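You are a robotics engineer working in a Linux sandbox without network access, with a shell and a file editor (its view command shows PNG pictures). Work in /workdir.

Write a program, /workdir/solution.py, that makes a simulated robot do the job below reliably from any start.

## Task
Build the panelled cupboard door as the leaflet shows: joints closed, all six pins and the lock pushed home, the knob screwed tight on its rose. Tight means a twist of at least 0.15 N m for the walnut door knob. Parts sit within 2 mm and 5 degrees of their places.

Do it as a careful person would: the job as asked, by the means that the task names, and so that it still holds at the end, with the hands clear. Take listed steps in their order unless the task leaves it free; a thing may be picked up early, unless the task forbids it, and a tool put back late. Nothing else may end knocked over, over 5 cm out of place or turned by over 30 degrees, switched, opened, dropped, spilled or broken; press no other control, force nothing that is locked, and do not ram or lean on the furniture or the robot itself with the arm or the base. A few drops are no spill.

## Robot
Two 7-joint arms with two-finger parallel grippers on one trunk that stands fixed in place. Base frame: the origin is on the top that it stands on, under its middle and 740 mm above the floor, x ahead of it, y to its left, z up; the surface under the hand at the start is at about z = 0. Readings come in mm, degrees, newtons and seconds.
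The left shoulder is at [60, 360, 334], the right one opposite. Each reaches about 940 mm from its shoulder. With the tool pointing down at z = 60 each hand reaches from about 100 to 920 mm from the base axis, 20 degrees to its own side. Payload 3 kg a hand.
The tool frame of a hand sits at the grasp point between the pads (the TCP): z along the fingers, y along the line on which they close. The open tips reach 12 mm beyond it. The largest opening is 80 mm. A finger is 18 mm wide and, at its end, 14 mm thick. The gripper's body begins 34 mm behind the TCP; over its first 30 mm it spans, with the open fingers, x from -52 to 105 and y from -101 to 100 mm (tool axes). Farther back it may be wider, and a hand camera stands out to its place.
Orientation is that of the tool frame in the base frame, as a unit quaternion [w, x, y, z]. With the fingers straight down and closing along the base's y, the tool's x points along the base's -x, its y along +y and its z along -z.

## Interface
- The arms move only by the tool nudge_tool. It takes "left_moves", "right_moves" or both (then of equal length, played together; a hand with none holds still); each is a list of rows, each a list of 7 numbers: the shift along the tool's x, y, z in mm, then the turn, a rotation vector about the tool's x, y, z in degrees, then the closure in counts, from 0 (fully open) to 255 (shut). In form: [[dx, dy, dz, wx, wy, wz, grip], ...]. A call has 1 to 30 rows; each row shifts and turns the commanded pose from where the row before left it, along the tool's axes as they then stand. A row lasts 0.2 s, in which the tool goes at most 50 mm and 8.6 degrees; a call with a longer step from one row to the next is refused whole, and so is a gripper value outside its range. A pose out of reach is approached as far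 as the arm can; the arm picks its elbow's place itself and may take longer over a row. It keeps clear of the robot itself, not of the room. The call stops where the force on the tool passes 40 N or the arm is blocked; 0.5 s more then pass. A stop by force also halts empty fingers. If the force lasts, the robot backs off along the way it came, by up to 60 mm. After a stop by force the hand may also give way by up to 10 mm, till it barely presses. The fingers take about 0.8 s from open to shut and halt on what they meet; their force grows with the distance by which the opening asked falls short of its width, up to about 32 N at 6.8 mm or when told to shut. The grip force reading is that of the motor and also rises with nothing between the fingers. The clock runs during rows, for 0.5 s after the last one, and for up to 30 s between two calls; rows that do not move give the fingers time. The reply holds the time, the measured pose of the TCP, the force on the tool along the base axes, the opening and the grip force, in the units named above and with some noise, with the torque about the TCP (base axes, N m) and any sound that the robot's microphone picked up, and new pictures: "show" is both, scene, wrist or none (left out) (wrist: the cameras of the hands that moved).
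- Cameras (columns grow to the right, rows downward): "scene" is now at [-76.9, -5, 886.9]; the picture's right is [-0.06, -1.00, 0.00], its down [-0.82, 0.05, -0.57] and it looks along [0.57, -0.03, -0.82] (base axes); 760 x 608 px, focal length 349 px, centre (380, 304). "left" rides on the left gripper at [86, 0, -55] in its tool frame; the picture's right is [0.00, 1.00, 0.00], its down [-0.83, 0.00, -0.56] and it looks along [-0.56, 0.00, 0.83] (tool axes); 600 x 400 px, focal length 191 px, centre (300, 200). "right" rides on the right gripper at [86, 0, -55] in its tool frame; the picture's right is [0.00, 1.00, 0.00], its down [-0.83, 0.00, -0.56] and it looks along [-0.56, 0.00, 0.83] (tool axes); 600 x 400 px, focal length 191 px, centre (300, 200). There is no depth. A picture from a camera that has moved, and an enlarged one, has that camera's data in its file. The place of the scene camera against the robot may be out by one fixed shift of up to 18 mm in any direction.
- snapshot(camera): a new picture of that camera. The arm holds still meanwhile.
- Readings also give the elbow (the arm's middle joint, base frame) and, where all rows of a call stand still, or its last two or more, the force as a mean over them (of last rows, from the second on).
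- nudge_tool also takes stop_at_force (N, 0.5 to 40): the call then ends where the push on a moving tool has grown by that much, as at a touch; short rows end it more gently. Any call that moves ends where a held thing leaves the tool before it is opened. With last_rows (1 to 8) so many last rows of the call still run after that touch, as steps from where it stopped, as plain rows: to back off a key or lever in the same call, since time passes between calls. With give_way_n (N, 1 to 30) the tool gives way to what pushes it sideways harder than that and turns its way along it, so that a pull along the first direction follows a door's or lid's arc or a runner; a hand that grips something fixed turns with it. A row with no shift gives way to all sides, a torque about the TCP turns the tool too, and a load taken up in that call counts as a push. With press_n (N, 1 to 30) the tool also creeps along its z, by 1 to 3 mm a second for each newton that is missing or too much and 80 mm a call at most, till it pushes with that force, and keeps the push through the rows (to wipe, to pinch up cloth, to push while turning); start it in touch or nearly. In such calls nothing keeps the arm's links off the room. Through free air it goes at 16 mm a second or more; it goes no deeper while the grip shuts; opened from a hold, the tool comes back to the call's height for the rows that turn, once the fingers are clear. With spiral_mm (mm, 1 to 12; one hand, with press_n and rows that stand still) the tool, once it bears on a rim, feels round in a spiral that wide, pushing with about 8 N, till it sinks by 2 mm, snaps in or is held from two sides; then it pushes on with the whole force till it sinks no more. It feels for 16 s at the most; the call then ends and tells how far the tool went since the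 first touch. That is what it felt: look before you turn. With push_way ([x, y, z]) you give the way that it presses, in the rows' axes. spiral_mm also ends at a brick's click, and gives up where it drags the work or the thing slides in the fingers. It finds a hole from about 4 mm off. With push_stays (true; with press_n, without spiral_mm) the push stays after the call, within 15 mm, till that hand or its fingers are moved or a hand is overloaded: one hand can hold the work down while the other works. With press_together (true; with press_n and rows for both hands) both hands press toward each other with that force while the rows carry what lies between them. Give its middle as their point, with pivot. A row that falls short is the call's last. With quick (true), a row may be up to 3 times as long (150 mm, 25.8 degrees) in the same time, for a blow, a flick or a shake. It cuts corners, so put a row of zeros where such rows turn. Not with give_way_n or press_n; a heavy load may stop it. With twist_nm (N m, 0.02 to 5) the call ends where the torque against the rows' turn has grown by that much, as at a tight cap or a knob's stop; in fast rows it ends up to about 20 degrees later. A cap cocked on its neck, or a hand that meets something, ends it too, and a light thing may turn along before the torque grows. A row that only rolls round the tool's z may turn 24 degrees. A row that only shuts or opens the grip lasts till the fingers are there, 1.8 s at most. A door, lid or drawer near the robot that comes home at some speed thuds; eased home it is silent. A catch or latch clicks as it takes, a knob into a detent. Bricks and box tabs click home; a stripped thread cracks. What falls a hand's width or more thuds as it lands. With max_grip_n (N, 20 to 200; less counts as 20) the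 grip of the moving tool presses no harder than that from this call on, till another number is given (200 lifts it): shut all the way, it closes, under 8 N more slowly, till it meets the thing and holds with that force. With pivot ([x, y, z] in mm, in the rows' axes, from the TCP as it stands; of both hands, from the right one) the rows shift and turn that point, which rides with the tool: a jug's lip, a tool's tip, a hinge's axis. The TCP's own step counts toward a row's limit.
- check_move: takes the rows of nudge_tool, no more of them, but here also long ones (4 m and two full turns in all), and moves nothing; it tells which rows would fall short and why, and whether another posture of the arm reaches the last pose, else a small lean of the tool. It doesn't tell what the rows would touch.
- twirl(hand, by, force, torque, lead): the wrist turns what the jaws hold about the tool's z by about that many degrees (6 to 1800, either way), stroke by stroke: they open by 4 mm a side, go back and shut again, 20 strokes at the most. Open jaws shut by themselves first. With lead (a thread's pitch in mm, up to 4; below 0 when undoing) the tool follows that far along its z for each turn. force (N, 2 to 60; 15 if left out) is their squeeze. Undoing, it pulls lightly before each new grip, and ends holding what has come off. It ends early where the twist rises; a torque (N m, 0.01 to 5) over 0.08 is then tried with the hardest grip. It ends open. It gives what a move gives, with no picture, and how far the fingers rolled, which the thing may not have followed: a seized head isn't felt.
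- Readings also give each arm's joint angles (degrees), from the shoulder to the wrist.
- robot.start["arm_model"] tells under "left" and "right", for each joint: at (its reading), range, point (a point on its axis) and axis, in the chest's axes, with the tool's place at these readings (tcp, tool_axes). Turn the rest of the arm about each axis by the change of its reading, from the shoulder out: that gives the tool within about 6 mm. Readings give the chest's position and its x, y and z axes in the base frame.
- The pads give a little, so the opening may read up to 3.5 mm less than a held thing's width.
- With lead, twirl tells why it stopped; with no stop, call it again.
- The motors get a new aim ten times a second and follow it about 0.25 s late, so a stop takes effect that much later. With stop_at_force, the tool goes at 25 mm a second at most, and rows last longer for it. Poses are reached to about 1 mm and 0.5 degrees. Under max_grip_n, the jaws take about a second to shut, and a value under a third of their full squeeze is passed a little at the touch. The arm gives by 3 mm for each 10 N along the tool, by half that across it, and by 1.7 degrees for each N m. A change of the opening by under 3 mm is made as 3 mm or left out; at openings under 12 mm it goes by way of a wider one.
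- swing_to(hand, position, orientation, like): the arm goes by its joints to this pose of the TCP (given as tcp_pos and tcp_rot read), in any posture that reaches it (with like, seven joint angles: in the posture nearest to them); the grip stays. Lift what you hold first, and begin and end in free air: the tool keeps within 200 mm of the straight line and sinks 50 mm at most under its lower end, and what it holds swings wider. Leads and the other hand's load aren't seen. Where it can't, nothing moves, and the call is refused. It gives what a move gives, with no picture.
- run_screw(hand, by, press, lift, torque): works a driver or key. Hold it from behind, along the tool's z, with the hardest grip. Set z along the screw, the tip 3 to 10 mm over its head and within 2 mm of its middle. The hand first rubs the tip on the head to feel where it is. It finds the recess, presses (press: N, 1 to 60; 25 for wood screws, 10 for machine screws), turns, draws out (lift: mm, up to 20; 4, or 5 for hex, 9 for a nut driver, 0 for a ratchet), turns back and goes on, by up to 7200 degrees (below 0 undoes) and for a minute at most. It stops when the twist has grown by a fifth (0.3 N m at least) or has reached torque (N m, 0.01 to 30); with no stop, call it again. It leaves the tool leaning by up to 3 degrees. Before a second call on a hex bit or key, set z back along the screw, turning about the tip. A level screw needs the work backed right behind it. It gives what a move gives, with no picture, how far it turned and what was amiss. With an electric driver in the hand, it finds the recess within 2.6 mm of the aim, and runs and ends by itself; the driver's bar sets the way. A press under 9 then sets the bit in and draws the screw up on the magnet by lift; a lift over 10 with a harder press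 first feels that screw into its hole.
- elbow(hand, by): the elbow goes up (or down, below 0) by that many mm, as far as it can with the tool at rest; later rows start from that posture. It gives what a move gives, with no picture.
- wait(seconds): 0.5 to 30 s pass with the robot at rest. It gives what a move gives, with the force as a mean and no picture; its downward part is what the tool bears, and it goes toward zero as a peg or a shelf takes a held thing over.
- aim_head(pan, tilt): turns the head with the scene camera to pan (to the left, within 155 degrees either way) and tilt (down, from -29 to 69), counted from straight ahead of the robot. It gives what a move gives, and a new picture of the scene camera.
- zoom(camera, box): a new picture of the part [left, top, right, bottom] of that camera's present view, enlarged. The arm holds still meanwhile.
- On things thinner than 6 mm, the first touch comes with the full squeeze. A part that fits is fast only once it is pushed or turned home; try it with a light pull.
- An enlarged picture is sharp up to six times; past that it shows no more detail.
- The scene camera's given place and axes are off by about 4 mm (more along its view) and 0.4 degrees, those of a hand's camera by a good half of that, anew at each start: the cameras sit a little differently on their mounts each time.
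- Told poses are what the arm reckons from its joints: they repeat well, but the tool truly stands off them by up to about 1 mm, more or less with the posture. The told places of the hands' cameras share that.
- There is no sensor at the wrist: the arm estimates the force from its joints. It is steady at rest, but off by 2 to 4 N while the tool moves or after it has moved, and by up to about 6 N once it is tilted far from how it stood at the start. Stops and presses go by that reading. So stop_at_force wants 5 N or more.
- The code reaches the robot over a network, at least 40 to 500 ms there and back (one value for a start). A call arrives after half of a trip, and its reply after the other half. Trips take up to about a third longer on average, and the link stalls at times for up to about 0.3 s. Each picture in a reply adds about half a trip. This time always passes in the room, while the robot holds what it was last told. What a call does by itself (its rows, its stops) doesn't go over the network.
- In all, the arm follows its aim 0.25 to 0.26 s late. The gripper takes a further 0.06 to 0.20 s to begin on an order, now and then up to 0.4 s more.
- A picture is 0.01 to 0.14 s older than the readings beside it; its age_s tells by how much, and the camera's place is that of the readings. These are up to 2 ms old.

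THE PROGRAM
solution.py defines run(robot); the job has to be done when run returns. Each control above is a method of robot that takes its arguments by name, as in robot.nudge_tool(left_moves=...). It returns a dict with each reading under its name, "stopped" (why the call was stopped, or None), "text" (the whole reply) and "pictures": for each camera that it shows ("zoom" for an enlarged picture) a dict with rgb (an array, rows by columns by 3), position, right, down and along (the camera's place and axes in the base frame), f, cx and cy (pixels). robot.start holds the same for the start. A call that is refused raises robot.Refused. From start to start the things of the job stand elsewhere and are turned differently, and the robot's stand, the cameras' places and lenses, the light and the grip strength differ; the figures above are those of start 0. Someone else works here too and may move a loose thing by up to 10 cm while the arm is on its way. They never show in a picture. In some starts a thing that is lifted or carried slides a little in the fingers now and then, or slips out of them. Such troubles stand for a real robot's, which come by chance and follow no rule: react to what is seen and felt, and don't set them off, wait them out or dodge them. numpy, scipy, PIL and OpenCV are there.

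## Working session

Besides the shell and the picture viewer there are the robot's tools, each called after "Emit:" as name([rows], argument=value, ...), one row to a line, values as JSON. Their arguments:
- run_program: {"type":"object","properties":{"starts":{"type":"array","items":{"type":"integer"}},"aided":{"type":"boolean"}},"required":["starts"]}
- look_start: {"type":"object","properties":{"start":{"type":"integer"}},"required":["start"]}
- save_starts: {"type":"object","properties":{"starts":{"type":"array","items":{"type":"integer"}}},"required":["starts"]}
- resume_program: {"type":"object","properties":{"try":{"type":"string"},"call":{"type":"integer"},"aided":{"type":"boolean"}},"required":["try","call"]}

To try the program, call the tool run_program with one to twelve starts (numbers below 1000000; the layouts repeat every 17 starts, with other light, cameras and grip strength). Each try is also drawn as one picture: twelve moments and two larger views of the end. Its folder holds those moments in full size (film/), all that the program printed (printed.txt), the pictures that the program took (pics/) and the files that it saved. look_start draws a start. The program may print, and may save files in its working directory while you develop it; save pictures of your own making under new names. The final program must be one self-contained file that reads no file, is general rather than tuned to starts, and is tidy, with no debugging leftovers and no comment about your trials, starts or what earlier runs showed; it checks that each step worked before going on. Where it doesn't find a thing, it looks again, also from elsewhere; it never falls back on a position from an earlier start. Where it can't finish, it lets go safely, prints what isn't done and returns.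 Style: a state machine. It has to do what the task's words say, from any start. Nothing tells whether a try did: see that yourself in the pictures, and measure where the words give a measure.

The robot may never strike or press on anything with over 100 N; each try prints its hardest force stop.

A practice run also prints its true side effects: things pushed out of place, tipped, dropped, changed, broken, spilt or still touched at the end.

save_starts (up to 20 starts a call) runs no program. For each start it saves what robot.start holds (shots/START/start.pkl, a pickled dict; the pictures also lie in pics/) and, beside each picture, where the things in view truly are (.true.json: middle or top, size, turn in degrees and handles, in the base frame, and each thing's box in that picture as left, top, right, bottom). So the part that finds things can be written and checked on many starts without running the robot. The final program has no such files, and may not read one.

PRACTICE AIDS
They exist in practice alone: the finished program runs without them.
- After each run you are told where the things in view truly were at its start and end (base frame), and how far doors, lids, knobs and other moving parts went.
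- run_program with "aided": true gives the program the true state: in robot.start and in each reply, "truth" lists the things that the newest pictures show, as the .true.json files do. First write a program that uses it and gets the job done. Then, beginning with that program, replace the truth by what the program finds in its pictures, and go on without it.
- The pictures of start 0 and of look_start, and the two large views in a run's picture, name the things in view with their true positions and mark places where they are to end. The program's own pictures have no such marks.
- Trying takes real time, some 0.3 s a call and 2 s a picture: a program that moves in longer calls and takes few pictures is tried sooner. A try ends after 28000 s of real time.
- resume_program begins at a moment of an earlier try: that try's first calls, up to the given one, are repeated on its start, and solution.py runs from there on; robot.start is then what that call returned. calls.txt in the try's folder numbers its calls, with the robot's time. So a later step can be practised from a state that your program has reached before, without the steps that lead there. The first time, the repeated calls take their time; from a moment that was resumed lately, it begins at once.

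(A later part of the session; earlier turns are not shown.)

```bash
cd /workdir && ls -la . src dev dev/p && cat src/a_geometry.py src/b_kit.py
```

```text
.:
total 60
drwxr-xr-x  9 agent agent  4096 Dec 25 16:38 .
drwxr-xr-x 22 root  root   4096 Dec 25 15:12 ..
drwxr-xr-x  3 agent agent  4096 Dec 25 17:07 dev
drwxr-xr-x  2 agent agent  4096 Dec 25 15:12 pics
drwxr-xr-x 32 agent agent  4096 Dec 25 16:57 runs
drwxr-xr-x 19 agent agent  4096 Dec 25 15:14 shots
-rw-r--r--  1 agent agent 24153 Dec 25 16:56 solution.py
drwxr-xr-x  2 agent agent  4096 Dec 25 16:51 src
drwxr-xr-x  3 agent agent  4096 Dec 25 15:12 start0
drwxr-xr-x  2 agent agent  4096 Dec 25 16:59 tmp

dev:
total 84
drwxr-xr-x 3 agent agent 4096 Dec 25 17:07 .
drwxr-xr-x 9 agent agent 4096 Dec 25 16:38 ..
-rw-r--r-- 1 agent agent 2132 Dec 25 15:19 base0.py
-rw-r--r-- 1 agent agent 3224 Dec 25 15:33 base1.py
-rw-r--r-- 1 agent agent  381 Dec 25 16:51 build.py
-rw-r--r-- 1 agent agent  652 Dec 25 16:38 cal0.py
-rw-r--r-- 1 agent agent  333 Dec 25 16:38 load.py
drwxr-xr-x 2 agent agent 4096 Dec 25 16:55 p
-rw-r--r-- 1 agent agent  977 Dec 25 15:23 rect.py
-rw-r--r-- 1 agent agent  452 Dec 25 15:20 sheet.py
-rw-r--r-- 1 agent agent  759 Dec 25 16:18 sheet2.py
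-rw-r--r-- 1 agent agent 1160 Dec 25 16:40 t1.py
-rw-r--r-- 1 agent agent 1766 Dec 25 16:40 t2.py
-rw-r--r-- 1 agent agent 2216 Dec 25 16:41 t3.py
-rw-r--r-- 1 agent agent 2287 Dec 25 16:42 t4.py
-rw-r--r-- 1 agent agent  729 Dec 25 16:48 t5.py
-rw-r--r-- 1 agent agent 1500 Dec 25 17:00 t6.py
-rw-r--r-- 1 agent agent 1034 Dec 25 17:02 t7.py
-rw-r--r-- 1 agent agent 1189 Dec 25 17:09 t8.py
-rw-r--r-- 1 agent agent 1370 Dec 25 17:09 t9.py
-rw-r--r-- 1 agent agent 3171 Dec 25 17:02 tools.py

dev/p:
total 36
drwxr-xr-x 2 agent agent 4096 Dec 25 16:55 .
drwxr-xr-x 3 agent agent 4096 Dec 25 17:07 ..
-rw-r--r-- 1 agent agent 3438 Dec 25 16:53 data1.py
-rw-r--r-- 1 agent agent 4834 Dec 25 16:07 head.py
-rw-r--r-- 1 agent agent 7322 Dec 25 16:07 probe1.py
-rw-r--r-- 1 agent agent  999 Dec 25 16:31 probe2.py
-rw-r--r-- 1 agent agent 1439 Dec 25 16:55 reach1.py

src:
total 48
drwxr-xr-x 2 agent agent  4096 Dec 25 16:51 .
drwxr-xr-x 9 agent agent  4096 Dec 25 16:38 ..
-rw-r--r-- 1 agent agent  2920 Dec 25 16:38 a_geometry.py
-rw-r--r-- 1 agent agent  4615 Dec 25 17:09 b_kit.py
-rw-r--r-- 1 agent agent 17563 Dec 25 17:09 c_vision.py
-rw-r--r-- 1 agent agent  4778 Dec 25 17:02 d_arm.py
import itertools
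from dataclasses import dataclass, field

import cv2
import numpy as np
from scipy.optimize import least_squares
from scipy.spatial.transform import Rotation

# ---------------------------------------------------------------------------
# Geometry (millimetres and degrees)
# ---------------------------------------------------------------------------

AHEAD, LEFT, UP = np.eye(3)
FINGERS_DOWN = np.diag([-1.0, 1.0, -1.0])


def turn(vector):
    """Rotation matrix of a rotation vector."""
    return Rotation.from_rotvec(np.array(vector, float), degrees=True).as_matrix()


def turn_of(rot):
    """Rotation vector of a rotation matrix."""
    return Rotation.from_matrix(rot).as_rotvec(degrees=True)


def wrap(angle, low=-180.0):
    return (angle - low) % 360.0 + low


def length(vectors):
    return np.linalg.norm(vectors, axis=-1)


def unit(vectors):
    return vectors / (length(vectors)[..., None] + 1e-12)


def angle_between(a, b):
    return np.degrees(np.arccos(np.clip(unit(a) @ unit(b), -1, 1)))


class Pose:
    """A rigid transform; `a @ b` chains poses or maps points."""

    def __init__(self, pos=(0, 0, 0), rot=None):
        self.pos = np.array(pos, float)
        self.rot = np.eye(3) if rot is None else rot

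    def __matmul__(self, other):
        if isinstance(other, Pose):
            return Pose(self.pos + self.rot @ other.pos, self.rot @ other.rot)
        return self.pos + np.asarray(other, float) @ self.rot.T

    @property
    def inv(self):
        return Pose(-self.rot.T @ self.pos, self.rot.T)

    @property
    def axis(self):
        return self.rot[:, 2]

    @property
    def yaw(self):
        r = self.rot
        return np.degrees(np.arctan2(r[1, 0] - r[0, 1], r[0, 0] + r[1, 1]))

    @property
    def tilt(self):
        return angle_between(self.axis, UP)

    def moved(self, shift):
        return Pose(self.pos + shift, self.rot)

    def at_height(self, z):
        return Pose([*self.pos[:2], z], self.rot)

    def levelled(self, z):
        return flat(*self.pos[:2], z, self.yaw)


def flat(x, y, z=0.0, yaw=0.0):
    return Pose([x, y, z], turn(UP * yaw))


def twist(vector):
    """Pose from a shift and a rotation vector."""
    return Pose(vector[:3], turn(vector[3:6]))


def tool(x, y, z, yaw=0.0, tilt=0.0):
    """Hand pose with the fingers down, tilted about the line they close on."""
    return Pose([x, y, z], turn(UP * yaw) @ turn(-LEFT * tilt) @ FINGERS_DOWN)


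def box(xs, ys, zs):
    return np.array(list(itertools.product(xs, ys, zs)), float)


def rectangle(xs, ys, z):
    return np.array([[xs[0], ys[0], z], [xs[1], ys[0], z], [xs[1], ys[1], z], [xs[0], ys[1], z]], float)


def circle(radius, z, x=0.0, y=0.0, count=32):
    a = np.arange(count) * 2 * np.pi / count
    return np.stack([x + radius * np.cos(a), y + radius * np.sin(a), np.full(count, float(z))], axis=1)


def span(half):
    return (-half, half)


# ---------------------------------------------------------------------------
# The kit. A part's frame has its origin under its middle; in the finished door
# its axes are the door's: x from the hanging to the closing stile, y along them.
# ---------------------------------------------------------------------------

BOARD_Z = 9.0
WOOD = 20.0
DOOR_Z = BOARD_Z + WOOD
JOINT_YS = (-89.0, -5.0, 84.0)
STUD = (3.0, -47.0)
LOCK_HOLE = (3.0, 40.0)
BOARD_IN_DOOR = flat(111, 0)
HALF_TURN = flat(0, 0, 0, 180)


def loop(points):
    """Closed line; lines run with the face that they bound on their left."""
    return np.vstack([points, points[:1]])


def spaced(lines):
    """Points and tangents about every 3 mm along the lines."""
    points, tangents = [], []
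    for line in lines:
        for a, b in zip(line[:-1], line[1:]):
            count = max(1, int(length(b - a) / 3))
            points += [a + (b - a) * (i + 0.5) / count for i in range(count)]
            tangents += [unit(b - a)] * count
    return np.reshape(points, (-1, 3)), np.reshape(tangents, (-1, 3))


def filled(solid, pitch):
    """A grid of points that fills a box."""
    ranges = zip(solid.min(axis=0), solid.max(axis=0))
    return box(*(np.linspace(low, high, int((high - low) / pitch) + 2) for low, high in ranges))


@dataclass(eq=False)
class Shape:
    """A kind of thing: its bulk as convex solids, its top edges as lines and holes."""
    material: str
    width: float
    face: float  # height of the outline that shows from above
    solids: list
    lines: list = field(default_factory=list)
    holes: list = field(default_factory=list)
    round: bool = False

    def __post_init__(self):
        self.corners = np.vstack(self.solids)
        self.height = self.corners[:, 2].max()
        self.middle = np.array([0, 0, self.height / 2])
        self.size = length(self.corners - self.middle).max()
        self.points, self.tangents = spaced(self.lines + [loop(hole)[::-1] for hole in self.holes])
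        self.cloud = self.corners if self.round else np.vstack([filled(one, self.width / 5) for one in self.solids])

    def turned(self, vector):
        """The motion that turns the shape about its middle."""
        return Pose(self.middle, turn(vector)) @ Pose(-self.middle)


def rail_shape(width):
    w, t = width / 2, width / 2 - 7
    half = [np.array(line, float) for line in (
        [[-43, -t - 1, WOOD], [-43, -w, WOOD], [43, -w, WOOD], [43, -t - 1, WOOD]],
        [[49, -t, 14], [67, -t, 14]], [[69, 2 - t, 12], [69, t - 2, 12]], [[67, t, 14], [49, t, 14]])]
    return Shape("oak", width, WOOD, [box(span(43), span(w), (0, WOOD)), box(span(69), span(t), (6, 14))],
                 half + [line * [-1, -1, 1] for line in half], [circle(4.18, 14, x, 0, 16) for x in span(56)])


def stile_shape(hole_x, more_solids=(), more_holes=()):
    return Shape("oak", 38, WOOD, [box(span(19), span(109), (0, WOOD)), *more_solids],
                 [loop(rectangle(span(19), span(109), WOOD))],
                 [circle(4.18, WOOD, hole_x, y, 16) for y in JOINT_YS] + list(more_holes))


def plate_shape(material, depth, breadth, height):
    xs, ys = span(depth / 2), span(breadth / 2)
    return Shape(material, depth, height, [box(xs, ys, (0, height))], [loop(rectangle(xs, ys, height))])


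def turned_shape(material, profile, **edges):
    """A lathe-turned part from its (radius, height) profile."""
    solids = [np.vstack([circle(*a), circle(*b)]) for a, b in zip(profile[:-1], profile[1:]) if b[1] > a[1]]
    radius, face = max(profile)
    return Shape(material, 2 * radius, face, solids, round=True, **edges)


BOARD = plate_shape("board", 340, 860, BOARD_Z)
EASEL_FOOT = plate_shape("paper", 190, 418, 2)
HANGING = stile_shape(6)
CLOSING = stile_shape(-6, [box(span(2.5), span(2.5), (WOOD, 32)) + [*STUD, 0]], [circle(8.25, WOOD, *LOCK_HOLE, 16)])
TOP_RAIL, NARROW_RAIL, WIDE_RAIL = rail_shape(40), rail_shape(32), rail_shape(50)
PANEL = Shape("walnut", 59, 12, [box(span(48.5), span(29.5), (7, 13)), box(span(41), span(22), (0, WOOD))],
              [loop(rectangle(span(48.5), span(29.5), 12))])
PIN = turned_shape("red", [(2, 0), (4, 5), (4, 33.4), (3.4, 34)])
PIN_HEAD = turned_shape("red", [(4, 12), (4, 33.4), (3.4, 34)])
ROSE = turned_shape("brass", [(14, 0), (14, 2.8), (12.65, 4)], lines=[loop(circle(12.7, 4))], holes=[circle(2.9, 4, count=16)])
LOCK = turned_shape("brass", [(7.1, 0), (8, 1.5), (8, 18), (10.5, 18), (10.5, 26), (9.5, 27)], holes=[circle(5.65, 27, count=16)])
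KNOB = turned_shape("walnut", [(9, 0), (9, 3), (6.8, 9), (6.8, 13), (14, 17), (14, 25), (11, 28.5), (4, 29.5)])
```

```bash
cd /workdir && cat src/c_vision.py
```

```text
# ---------------------------------------------------------------------------
# Vision: shapes are searched for in a top view and then fitted to edges
# ---------------------------------------------------------------------------

CAMERA_MOUNT = Pose([86, 0, -55], np.array([[0, 1, 0], [-0.827, 0, -0.563], [-0.563, 0, 0.827]]).T)

# Brightness, yellowness and redness against the grey board, and how far they vary. Brass may glint.
MATERIALS = {"board": [((0.0, 0.0, 0.0), (0.7, 0.18, 0.1))],
             "paper": [((0.2, 0.2, 0.02), (0.6, 0.14, 0.06))],
             "oak": [((-0.1, 0.57, 0.105), (0.5, 0.1, 0.05))],
             "walnut": [((-0.5, 0.35, 0.2), (0.45, 0.11, 0.07))],
             "red": [((-0.6, 0.75, 0.6), (0.7, 0.3, 0.22))],
             "brass": [((-0.2, 0.85, 0.0), (0.9, 0.3, 0.06)), ((0.55, 0.3, -0.05), (0.18, 0.3, 0.08))]}
GOOD, FOUND = 0.85, 0.5  # support at which a search ends, and below which a fit is no find


def tint(rgb):
    """Logarithmic brightness, yellowness, and redness beyond that of brass."""
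    r, g, b = np.moveaxis(np.log(rgb + 12), -1, 0)
    yellow = (r + g) / 2 - b
    return np.stack([(r + g + b) / 3, yellow, r - g - 0.27 * yellow], axis=-1)


def likeness(tints, material, slack=1):
    distances = [length((tints - colour) / np.multiply(spread, slack)) for colour, spread in MATERIALS[material]]
    return np.exp(-0.5 * np.min(distances, axis=0) ** 2)


@dataclass
class Camera:
    """What is learnt about a camera: how it truly sits and how the board looks to it."""
    correction: Pose = field(default_factory=Pose)
    grey: tuple = (4.9, -0.04, -0.03)


def finger_solids(opening):
    """The two fingers as convex pieces in the tool frame."""
    half = opening / 2
    pad = box(span(9), (half, half + 14), (-9, 12.2))
    arm = np.vstack([rectangle(span(10), (half + 4, half + 17), -9), rectangle(span(11), (half + 10, half + 31), -34)])
    return [piece * [1, side, 1] for piece in (pad, arm) for side in (1, -1)]


class View:
    """A picture with its camera; `opening` is given for a hand's camera."""

    def __init__(self, picture, camera, opening=None):
        self.camera = camera
        self.told = Pose(picture["position"], np.array([picture["right"], picture["down"], picture["along"]]).T)
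        self.focal, self.centre = picture["f"], np.array([picture["cx"], picture["cy"]]) - 0.5
        self.rgb = cv2.GaussianBlur(np.asarray(picture["rgb"], np.float32)[..., :3], (0, 0), 0.8)
        self.open = np.zeros(self.rgb.shape[:2], np.uint8)
        self.open[3:-3, 3:-3] = 1
        if opening is not None:
            self.open[max(0, int(self.centre[1] + 0.84 * self.focal)):] = 0
            hand = self.told @ CAMERA_MOUNT.inv
            self.hide([hand @ piece for piece in finger_solids(opening)])

    @property
    def pose(self):
        return self.told @ self.camera.correction

    def project(self, points):
        local = self.pose.inv @ points
        return self.centre + self.focal * local[..., :2] / np.maximum(local[..., 2:], 1.0)

    def rays(self, pixels):
        flat_rays = (pixels - self.centre) / self.focal
        return unit(np.concatenate([flat_rays, np.ones_like(flat_rays[..., :1])], axis=-1) @ self.pose.rot.T)

    def scale(self, point):
        """Pixels to the millimetre at a point."""
        return self.focal / max((self.pose.inv @ point)[2], 20.0)

    def mask(self, solids):
        mask = np.zeros(self.rgb.shape[:2], np.uint8)
        for solid in solids:
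            pixels = np.clip(self.project(solid), -4000, 4000)
            cv2.fillConvexPoly(mask, cv2.convexHull(np.round(pixels * 8).astype(np.int32)), 1, shift=3)
        return mask

    def hide(self, solids):
        self.open[cv2.dilate(self.mask(solids), np.ones((5, 5))) > 0] = 0

    def sees(self, pixels):
        return lookup(self.open, pixels, cv2.INTER_NEAREST) > 0

    def tints(self, points):
        """The tints at those of the points that are in sight."""
        pixels = self.project(points)
        return tint(lookup(self.rgb, pixels))[self.sees(pixels)]

    def balance(self, board_points):
        """Learn the board's grey; it is the least yellow thing at the points."""
        tints = self.tints(board_points)
        self.camera.grey = np.median(tints[tints[:, 1] < np.percentile(tints[:, 1], 10) + 0.15], axis=0)


def lookup(image, pixels, mode=cv2.INTER_LINEAR):
    """Values of an image at an array of pixel positions; zero outside it."""
    grid = np.clip(pixels, -9999, 9999).astype(np.float32).reshape(pixels.shape[0], -1, 2)
    return cv2.remap(image, grid[..., 0], grid[..., 1], mode).reshape(pixels.shape[:-1] + image.shape[2:])


def silhouette(view, shape, pose):
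    """Points and tangents, in the part's frame, of the outline that a view has of it."""
    points, tangents = [], []
    for solid in shape.solids:
        pixels = view.project(pose @ solid).astype(np.float32)
        hull = loop(solid[cv2.convexHull(pixels, clockwise=True, returnPoints=False)[:, 0]])
        steps = np.diff(hull, axis=0)
        counts = np.maximum(1, length(steps) // 1.5).astype(int)
        shares = np.concatenate([(np.arange(count) + 0.5) / count for count in counts])[:, None]
        points.append(np.repeat(hull[:-1], counts, axis=0) + shares * np.repeat(steps, counts, axis=0))
        tangents.append(np.repeat(unit(steps), counts, axis=0))
    points, tangents = np.vstack(points), np.vstack(tangents)
    pixels, normals = image_normals(view, pose, points, tangents)
    outer = lookup(view.mask([pose @ solid for solid in shape.solids]), pixels + 2 * normals, cv2.INTER_NEAREST) == 0
    return points[outer], tangents[outer]


def image_normals(view, pose, points, tangents):
    pixels = view.project(pose @ points)
    along = unit(view.project(pose @ (points + 0.1 * tangents)) - pixels)
    return pixels, along[:, ::-1] * [-1, 1]


@dataclass
class Edges:
    """Model points, each with the plane through the camera in which its edge was found."""
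    view: View
    points: np.ndarray
    planes: np.ndarray
    strength: np.ndarray

    def gaps(self, pose):
        return np.sum(self.planes * (pose @ self.points - self.view.pose.pos), axis=1)


def find_edges(view, shape, pose, reach):
    """Look for each visible edge of the shape within `reach` mm of where `pose` puts it."""
    points, tangents = shape.points, shape.tangents
    if angle_between(pose.axis, view.pose.pos - pose.pos) > 78:
        points, tangents = points[:0], tangents[:0]
    if shape.round:
        points, tangents = (np.vstack(pair) for pair in zip((points, tangents), silhouette(view, shape, pose)))
    if len(points) < 8:
        return None
    pixels, normals = image_normals(view, pose, points, tangents)
    seen = view.sees(pixels)
    if seen.sum() < 8:
        return None
    points, pixels, normals = points[seen], pixels[seen], normals[seen]
    scale = view.scale(pose @ shape.middle)
    limit = max(2, int(reach * scale + 0.5))
    steps = np.arange(-limit - 4, limit + 5)
    across, along = normals[:, None] * steps[:, None], normals[:, None, ::-1] * [1, -1]
    profile = np.mean([lookup(view.rgb, pixels[:, None] + across + side * along) for side in (-1.2, 0, 1.2)], axis=0)
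    change = length(profile[:, 2:] - profile[:, :-2])
    before, here, after = change[:, 2:-4], change[:, 3:-3], change[:, 4:-2]
    inside, outside = tint(profile[:, 1:-7]), tint(profile[:, 7:-1])
    alike = likeness(inside - view.camera.grey, shape.material, (1.5, 2, 2.5))
    contrast = length((inside - outside) * [1, 2, 2])
    merit = (here >= before) * (here > after) * alike * contrast ** 2 / (contrast ** 2 + 0.2 ** 2)
    offsets = steps[4:-4]
    best = (np.arange(len(points)), np.argmax(merit * (here + 8) ** 0.5 * np.exp(-0.5 * (offsets / limit) ** 2), axis=1))
    bend = np.minimum(before[best] + after[best] - 2 * here[best], -1e-6)
    shift = offsets[best[1]] + np.clip(0.5 * (before[best] - after[best]) / bend, -0.5, 0.5)
    found = pixels + normals * shift[:, None]
    planes = unit(np.cross(view.rays(found - along[:, 0]), view.rays(found + along[:, 0])))
    return Edges(view, points, planes, merit[best])


@dataclass
class Fit:
    """A fitted pose and the share of the shape's visible edges that were found there."""
    shape: Shape
    pose: Pose
    support: float = 0.0
    edges: list = field(default_factory=list)


def fit(views, shape, start, spread, reaches=(3, 3, 2, 1.2, 0.8), axes=np.eye(3)):
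    """Fit a pose to the edges. `spread` says how far it may shift along and turn about `axes`."""
    pose, edges = start, []
    origin = start @ shape.middle
    for reach in reaches:
        edges = [found for found in (find_edges(view, shape, pose, reach) for view in views) if found]
        if not edges:
            return Fit(shape, pose)
        for _ in range(3):
            middle = pose @ shape.middle
            drift = np.r_[(middle - origin) @ axes, turn_of(pose.rot @ start.rot.T) @ axes]
            rows, targets = [np.diag(1 / np.array(spread, float))], [-drift / spread]
            for found in edges:
                gaps, noise = found.gaps(pose), 0.3 + 0.7 / found.view.scale(middle)
                weights = np.sqrt(found.strength / (1 + (gaps / max(0.4 * reach, noise)) ** 2) ** 2) / (2 * noise)
                levers = np.radians(np.cross(pose @ found.points - middle, found.planes))
                rows.append(np.hstack([found.planes @ axes, levers @ axes]) * weights[:, None])
                targets.append(-gaps * weights)
            step = np.linalg.lstsq(np.vstack(rows), np.concatenate(targets), rcond=None)[0]
            rot = turn(axes @ step[3:]) @ pose.rot
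            pose = Pose(middle + axes @ step[:3] - rot @ shape.middle, rot)
    hits = [(np.abs(found.gaps(pose)) < 0.3 + 0.7 / found.view.scale(pose.pos)) * np.minimum(found.strength / 0.4, 1)
            for found in edges]
    return Fit(shape, pose, float(np.concatenate(hits).mean()), edges)


def edge_layers(image):
    """Edge directions as doubled angles, of unit length where the edge is clear."""
    dx, dy = (np.atleast_3d(cv2.Sobel(image.astype(np.float32), cv2.CV_32F, *order)) / 8 for order in ((1, 0), (0, 1)))
    edges = np.sum((dx + 1j * dy) ** 2, axis=-1)
    return np.dstack([edges.real, edges.imag]) / (np.abs(edges)[..., None] + 0.06 ** 2)


def top_view(views, material, grid, pitch):
    """Edge directions and likeness to the material at a level grid of points."""
    tints, seen = np.zeros(grid.shape), np.zeros(grid.shape[:2], np.uint8)
    for view in views:
        pixels = view.project(grid)
        shown = view.sees(pixels)
        if shown.any():
            smooth = cv2.GaussianBlur(view.rgb, (0, 0), 0.3 * pitch * view.scale(grid.mean(axis=(0, 1))))
            tints[shown], seen[shown] = tint(lookup(smooth, pixels)[shown]) - view.camera.grey, 1
    layers = np.dstack([edge_layers(tints * [1, 2, 2]), likeness(tints, material)])
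    return cv2.GaussianBlur((layers * cv2.erode(seen, np.ones((3, 3)))[..., None]).astype(np.float32), (0, 0), 0.7)


def template(shape, pose, eye, pitch, half):
    """The layers of `top_view` as the shape alone would fill them; the grid lies at z = 0."""
    def painted(pieces):
        image = np.zeros((4 * half + 2, 4 * half + 2), np.uint8)
        for piece in (pose @ piece for piece in pieces):
            shadow = (eye + (piece - eye) * eye[2] / (eye[2] - piece[:, 2:]))[:, :2]
            cv2.fillConvexPoly(image, cv2.convexHull(np.round((shadow / pitch + half) * 16 + 4).astype(np.int32)), 255, shift=3)
        return cv2.resize(image, None, fx=0.5, fy=0.5, interpolation=cv2.INTER_AREA) / 255

    holes = painted(shape.holes if pose.tilt < 45 else [])
    inside = painted(shape.solids) * (1 - holes)
    top = inside if shape.round else painted([solid[solid[:, 2] == solid[:, 2].max()] for solid in shape.solids]) * (1 - holes)
    edges = edge_layers(0.1 * inside + 0.3 * top)
    around = cv2.dilate(inside, np.ones((9, 9))) - cv2.dilate(inside, np.ones((3, 3)))
    return np.dstack([edges / length(edges).sum(), top / top.sum() - 0.5 * around / around.sum()]).astype(np.float32)


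def search(views, shape, rest, frame, half, pitch):
    """Scores and poses of the shape, resting level with a frame and within `half` of it."""
    upright = rest.tilt < 45
    plane = frame.moved(UP * (shape.face if upright else shape.width / 2))
    margin, steps = int((shape.size + shape.height / 2) / pitch) + 4, int(half / pitch)
    line = np.arange(-steps - margin, steps + margin + 1) * pitch
    grid = np.dstack([*np.meshgrid(line, line), np.zeros((len(line), len(line)))])
    eye = views[0].pose.pos
    layers = top_view([view for view in views if length(view.pose.pos - eye) < 3], shape.material, plane @ grid, pitch)
    yaws = [0] if shape.round and upright else np.linspace(0, 360 if shape.round else 180, int(shape.size / pitch) + 2, endpoint=False)
    poses = [plane.inv @ frame @ flat(0, 0, 0, yaw) @ rest for yaw in yaws]
    scores = [cv2.matchTemplate(layers, template(shape, pose, plane.inv @ eye, pitch, margin), cv2.TM_CCORR) for pose in poses]
    best, which = np.max(scores, axis=0), np.argmax(scores, axis=0)
    window = int(max(shape.width / 2, 20) / pitch) | 1
    return [(best[row, column], plane @ poses[which[row, column]].moved(grid[row + margin, column + margin]))
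            for row, column in np.argwhere((best == cv2.dilate(best, np.ones((window, window)))) & (best > 0.25))]


def colour_share(views, shape, pose):
    """How much of the shape, placed at the pose, is in sight and has its material's colour."""
    middle = shape.cloud.mean(axis=0)
    points = pose @ (middle + 0.75 * (shape.cloud - middle))
    alike = [likeness(view.tints(points) - view.camera.grey, shape.material) for view in views]
    return float(np.concatenate(alike).sum() / max(sum(map(len, alike)), 0.7 * len(points)))


def stances(shape):
    """The ways in which a shape may rest: what shows of it, its pose, and variants with the same outline."""
    if shape in (BOARD, EASEL_FOOT, ROSE):
        return [(shape, Pose(), [Pose()])]
    if shape.round:
        lying = Pose(UP * shape.width / 2, turn(LEFT * 90)) @ Pose(-shape.middle)
        ways = [Pose(), shape.turned(AHEAD * 180)]
        return [(PIN_HEAD, Pose(), ways[:1]) if shape is PIN else (shape, Pose(), ways), (shape, lying, ways)]
    flips = [Pose(), HALF_TURN] if shape in (HANGING, CLOSING) else [Pose()]
    leans = [0 * AHEAD, 12 * AHEAD, -12 * AHEAD, 12 * LEFT, -12 * LEFT]
    return [(shape, Pose(), [flip @ shape.turned(lean) for lean in leans for flip in flips])]


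def same_place(shape, pose, other):
    """Whether a shape at a pose would be just another reading of a known thing."""
    offset = other.pose.inv @ pose @ shape.middle - other.shape.middle
    if shape.round or other.shape.round:
        return shape.round and other.shape.round and length(offset[:2]) < 0.5 * (shape.width + other.shape.width) + 4
    inside = np.all(np.abs(offset[:2]) < other.shape.corners[:, :2].max(axis=0))
    return inside and shape.material == other.shape.material and abs(wrap(4 * (pose.yaw - other.pose.yaw))) < 30


def locate(views, shape, frames, half, floors=(BOARD_Z,), wanted=1, known=(), spread=(8, 8, 4, 6, 6, 8)):
    """The best distinct fits of the shape within `half` of any of the frames, apart from the known things."""
    pitch = max(2 / max(view.scale(frames[0].pos) for view in views), shape.size / 45)
    reaches = max(pitch, 2) * np.array([2, 1.5, 1.5, 1, 0.6, 0.4])
    fits = []
    for (showing, rest, ways), floor in itertools.product(stances(shape), floors):
        spots = [spot for frame in frames for spot in search(views, showing, rest, frame.levelled(floor), half, pitch)]
        spots = (pose for _, pose in sorted(spots, key=lambda spot: -spot[0])
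                 if not any(same_place(shape, pose, other) for other in [*known, *fits] if other.support > GOOD))
        for spot in itertools.islice(spots, wanted + 5):
            for way in ways:
                one = fit(views, showing, spot @ way, spread, reaches)
                one.support *= min(1, colour_share(views, showing, one.pose) / 0.35) * (0.85 if one.pose.tilt > 45 else 1)
                fits = distinct([*fits, one], wanted)
                if one.support > GOOD or one.support < 0.2:
                    break
            if len(fits) == wanted and fits[-1].support > GOOD:
                return fits
    return [one for one in fits if one.support > FOUND]


def distinct(fits, count):
    """The best of the fits that are not readings of one another."""
    kept = []
    for one in sorted(fits, key=lambda one: -one.support):
        if len(kept) < count and not any(same_place(one.shape, one.pose, other) for other in kept):
            kept.append(one)
    return kept


def camera_correction(fits, start):
    """How a hand's camera truly sits, from fits of one level, unmoved part seen from several sides."""
    def misfit(x):
        pose, correction = flat(*x[6:8], start.pos[2], x[8]), twist(x[:6])
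        gaps = [x[:3] / 3, x[3:6] / 0.4]
        for found in (found for one in fits for found in one.edges):
            local = (found.view.told @ correction).inv @ pose @ found.points
            gaps.append(np.sum(found.planes @ found.view.pose.rot * local, axis=1) * np.sqrt(found.strength))
        return np.concatenate(gaps)

    x = least_squares(misfit, np.r_[np.zeros(6), start.pos[:2], start.yaw], loss="soft_l1", f_scale=0.5).x
    return twist(x[:6]), flat(*x[6:8], start.pos[2], x[8])
```

```bash
cd /workdir && cat src/d_arm.py dev/build.py dev/load.py dev/tools.py
```

```text
# ---------------------------------------------------------------------------
# The arms
# ---------------------------------------------------------------------------

FULL_OPENING = 80.0
TIP = 12.2
TOUCH_N = 6.0


class Setback(Exception):
    """A step did not work out; the state machine recovers and tries again."""


def zoom_box(pixels, size):
    """The box of the picture's proportions that holds the pixels."""
    low, high = np.clip(pixels.min(axis=0), 0, size), np.clip(pixels.max(axis=0), 0, size)
    extent = np.array(size) * max(*(high - low) / size, 1 / 6)
    corner = np.clip((low + high - extent) / 2, 0, size - extent)
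    return [int(value) for value in (*corner, *(corner + extent))]


class Arm:
    """One arm with its gripper and camera. Every move starts from the measured pose."""

    def __init__(self, robot, side, readings):
        self.robot, self.side, self.readings = robot, side, readings
        self.sign = 1 if side == "left" else -1
        self.shoulder = np.array([60.0, 360.0 * self.sign, 334.0])
        self.home = tool(420, 480 * self.sign, 300)
        self.closure = 0
        self.camera = Camera()
        self.full_view = View(robot.start["pictures"][side], Camera())

    @property
    def pose(self):
        w, x, y, z = self.readings[f"{self.side}_tcp_rot"]
        return Pose(self.readings[f"{self.side}_tcp_pos"], Rotation.from_quat([x, y, z, w]).as_matrix())

    @property
    def opening(self):
        return self.readings[f"{self.side}_gripper_width"]

    def holds(self, width):
        return abs(self.opening - width + 1) < 3 and self.readings[f"{self.side}_gripper_force"] > 8

    def distance(self, pose):
        return length((pose.pos - self.shoulder)[:2])

    def roll(self, pose):
        """How far the wrist is turned from the middle of its range."""
        x, y, _ = pose.pos - self.shoulder
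        return wrap(Pose(rot=pose.rot @ FINGERS_DOWN).yaw - np.degrees(np.arctan2(y, x)) + 45 * self.sign)

    def path(self, start, goal, step, turn_step):
        """Poses along a straight line, turning the way that the wrist has room for."""
        def split(pose):
            x, y, _ = pose.pos - self.shoulder
            yaw = np.degrees(np.arctan2(y, x)) - 45 * self.sign + self.roll(pose)
            return np.r_[pose.pos, yaw, turn_of(pose.rot @ FINGERS_DOWN @ turn(-UP * yaw))]

        a, b = split(start), split(goal)
        if abs(wrap(b[3] - a[3])) < 10:
            b[3] = a[3] + wrap(b[3] - a[3])
        count = int(np.ceil(max(length(b[:3] - a[:3]) / step, (abs(b[3] - a[3]) + length(b[4:] - a[4:])) / turn_step, 1)))
        return [Pose(c[:3], turn(c[4:]) @ turn(UP * c[3]) @ FINGERS_DOWN) for c in np.linspace(a, b, count + 1)[1:]]

    def rows(self, goals, step, turn_step=8):
        poses = [self.pose]
        for goal in goals:
            poses += self.path(poses[-1], goal, step, turn_step)
        changes = (a.inv @ b for a, b in zip(poses[:-1], poses[1:]))
        return [[*change.pos.tolist(), *turn_of(change.rot).tolist(), self.closure] for change in changes]

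    def send(self, rows, **options):
        """Play rows; returns why they were stopped, if they were."""
        for first in range(0, len(rows), 30):
            self.readings.update(self.robot.nudge_tool(**{f"{self.side}_moves": rows[first:first + 30]}, **options))
            if self.readings["stopped"]:
                break
        return self.readings["stopped"]

    def reaches(self, *goals):
        reply = self.robot.check_move(**{f"{self.side}_moves": self.rows(goals, 500, 90)})
        return "fall short" not in reply["text"]

    def move(self, *goals, step=40, touch=None):
        """Go through the goals. With `touch` (N) stop at a contact; returns whether there was one."""
        rest = [[0] * 6 + [self.closure]]
        stop = self.send(self.rows(goals, step) + rest, **({"stop_at_force": touch} if touch else {}))
        if stop and not (touch and "as much as was asked" in stop):
            raise Setback(stop)
        miss = self.pose.inv @ goals[-1]
        if not stop and (length(miss.pos) > 5 or length(turn_of(miss.rot)) > 4):
            raise Setback(f"the {self.side} arm fell short of its goal")
        return bool(stop)

    def grip(self, opening):
        self.closure = int(np.clip(round(255 * (1 - opening / FULL_OPENING)), 0, 255))
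        self.send([[0] * 6 + [self.closure]])

    def look(self, points):
        """An enlarged picture of the points."""
        self.full_view.told = self.pose @ CAMERA_MOUNT
        box_of_points = zoom_box(self.full_view.project(points), self.full_view.rgb.shape[1::-1])
        reply = self.robot.zoom(camera=self.side, box=box_of_points)
        return View(reply["pictures"]["zoom"], self.camera, self.opening)
"""build.py [upto] [extra files...] -> solution.py"""
import sys,glob,os
upto=sys.argv[1] if len(sys.argv)>1 else 'z'
s=''.join(open(f).read() for f in sorted(glob.glob('/workdir/src/*.py')) if os.path.basename(f)[0]<=upto)
for f in sys.argv[2:]: s+='\n\n'+open(f).read()
open('/workdir/solution.py','w').write(s)
compile(s,'solution.py','exec'); print(len(s.split('\n')),'lines')
import glob,pickle,sys,os
sys.path.insert(0,'/workdir/dev')
def load(upto='z',ns=None):
    ns={} if ns is None else ns
    for f in sorted(glob.glob('/workdir/src/*.py')):
        if os.path.basename(f)[0]<=upto: exec(compile(open(f).read(),f,'exec'),ns)
    return ns
def things(t): return t['things'] if isinstance(t,dict) else t
from load import *
load('c',globals())
from PIL import Image
SH={'top door':'TOP_RAIL','narrow door':'NARROW_RAIL','wide door':'WIDE_RAIL','closing':'CLOSING','hanging':'HANGING','walnut panel':'PANEL','pin':'PIN','rose':'ROSE','lock':'LOCK','door knob':'KNOB'}
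def shape_of(t):
    for k,v in SH.items():
        if k in t['name']: return globals()[v]
def tpose(t): return flat(*t['centre'][:2],t['foot_top_z'][0],t['yaw']-90)
def draw(view,items,scale=1.0):
    im=cv2.resize(np.clip(view.rgb,0,255).astype(np.uint8),None,fx=scale,fy=scale,interpolation=cv2.INTER_CUBIC)
    for shape,f in items:
        for e in f.edges:
            if e.view is not view: continue
            uv=(view.project(f.pose@e.points)+.5)*scale-.5; g=np.abs(e.gaps(f.pose))<0.3+0.7/view.scale(f.pose.pos)
            for p,ok,s in zip(uv,g,e.strength):
                cv2.circle(im,tuple(np.round(p*8).astype(int).tolist()),8,(0,255,0) if ok and s>.3 else ((255,255,0) if ok else (255,0,255)),-1,cv2.LINE_AA,3)
    return im
def sheet(ims,out,cols=3,labels=None):
    h=max(i.shape[0] for i in ims); w=max(i.shape[1] for i in ims)
    W=np.zeros((h*((len(ims)+cols-1)//cols),w*cols,3),np.uint8)
    for k,i in enumerate(ims):
        i=i.copy()
        if labels: cv2.putText(i,labels[k],(4,14),0,.45,(255,255,0),1,cv2.LINE_AA)
        W[k//cols*h:k//cols*h+i.shape[0],k%cols*w:k%cols*w+i.shape[1]]=i
    Image.fromarray(W).save(out)
FREE=(6,6,6,5,5,8)
def calib(P,hand,names=('rail','stile'),skip=()):
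    """dev calibration against the true places"""
    corr=Pose()
    for it in range(2):
        data=[]
        for i,p in enumerate(P):
            if p['hand']!=hand or 'held' in p['name'] or i in skip: continue
            v=View(p['pic'],Camera(corr),p.get('w',80))
            for t in things(p['truth']):
                s=shape_of(t)
                if s is None or t['tilt'] or not any(n in t['name'] for n in names): continue
                T=tpose(t)
                if v.sees(v.project(T@s.points)).mean()<.7 or v.scale(T.pos)<1 or angle_between(v.pose.pos-T.pos,UP)>55: continue
                f=fit([v],s,T,FREE,reaches=(5,4,3,2,1.2,.8))
                if f.support>.6: data.append((t['name']+str(t['centre']),T,f))
        keys=sorted({d[0] for d in data}); T0={d[0]:d[1] for d in data}
        def mis(x):
            c=twist(x[:6]); out=[x[:3]/30,x[3:6]/4,x[6:]*3]
            for k,T,f in data:
                j=6+3*keys.index(k); Q=T0[k]@flat(x[j],x[j+1],0,x[j+2])
                for e in f.edges:
                    out.append(np.sum(e.planes@e.view.pose.rot*((e.view.told@c).inv@Q@e.points),axis=1)*np.sqrt(e.strength))
            return np.concatenate(out)
        r=least_squares(mis,np.zeros(6+3*len(keys)),loss='soft_l1',f_scale=.5)
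        corr=twist(r.x[:6])
    print(hand,'n',len(data),'corr',np.round(r.x[:6],2),'med',np.median(np.abs(r.fun)).round(3))
    return corr
RUNS=['014_start15','015_start9']+[f'017_start{n}' for n in(11,6,7,2,12,10)]
def pics(r): return pickle.load(open(f'/workdir/runs/{r}/pics.pkl','rb'))
def door_of(P):
    T=things(P[0]['truth']); return tpose([t for t in T if 'rose' in t['name']][0]).at_height(0)@flat(-233,-200)
```

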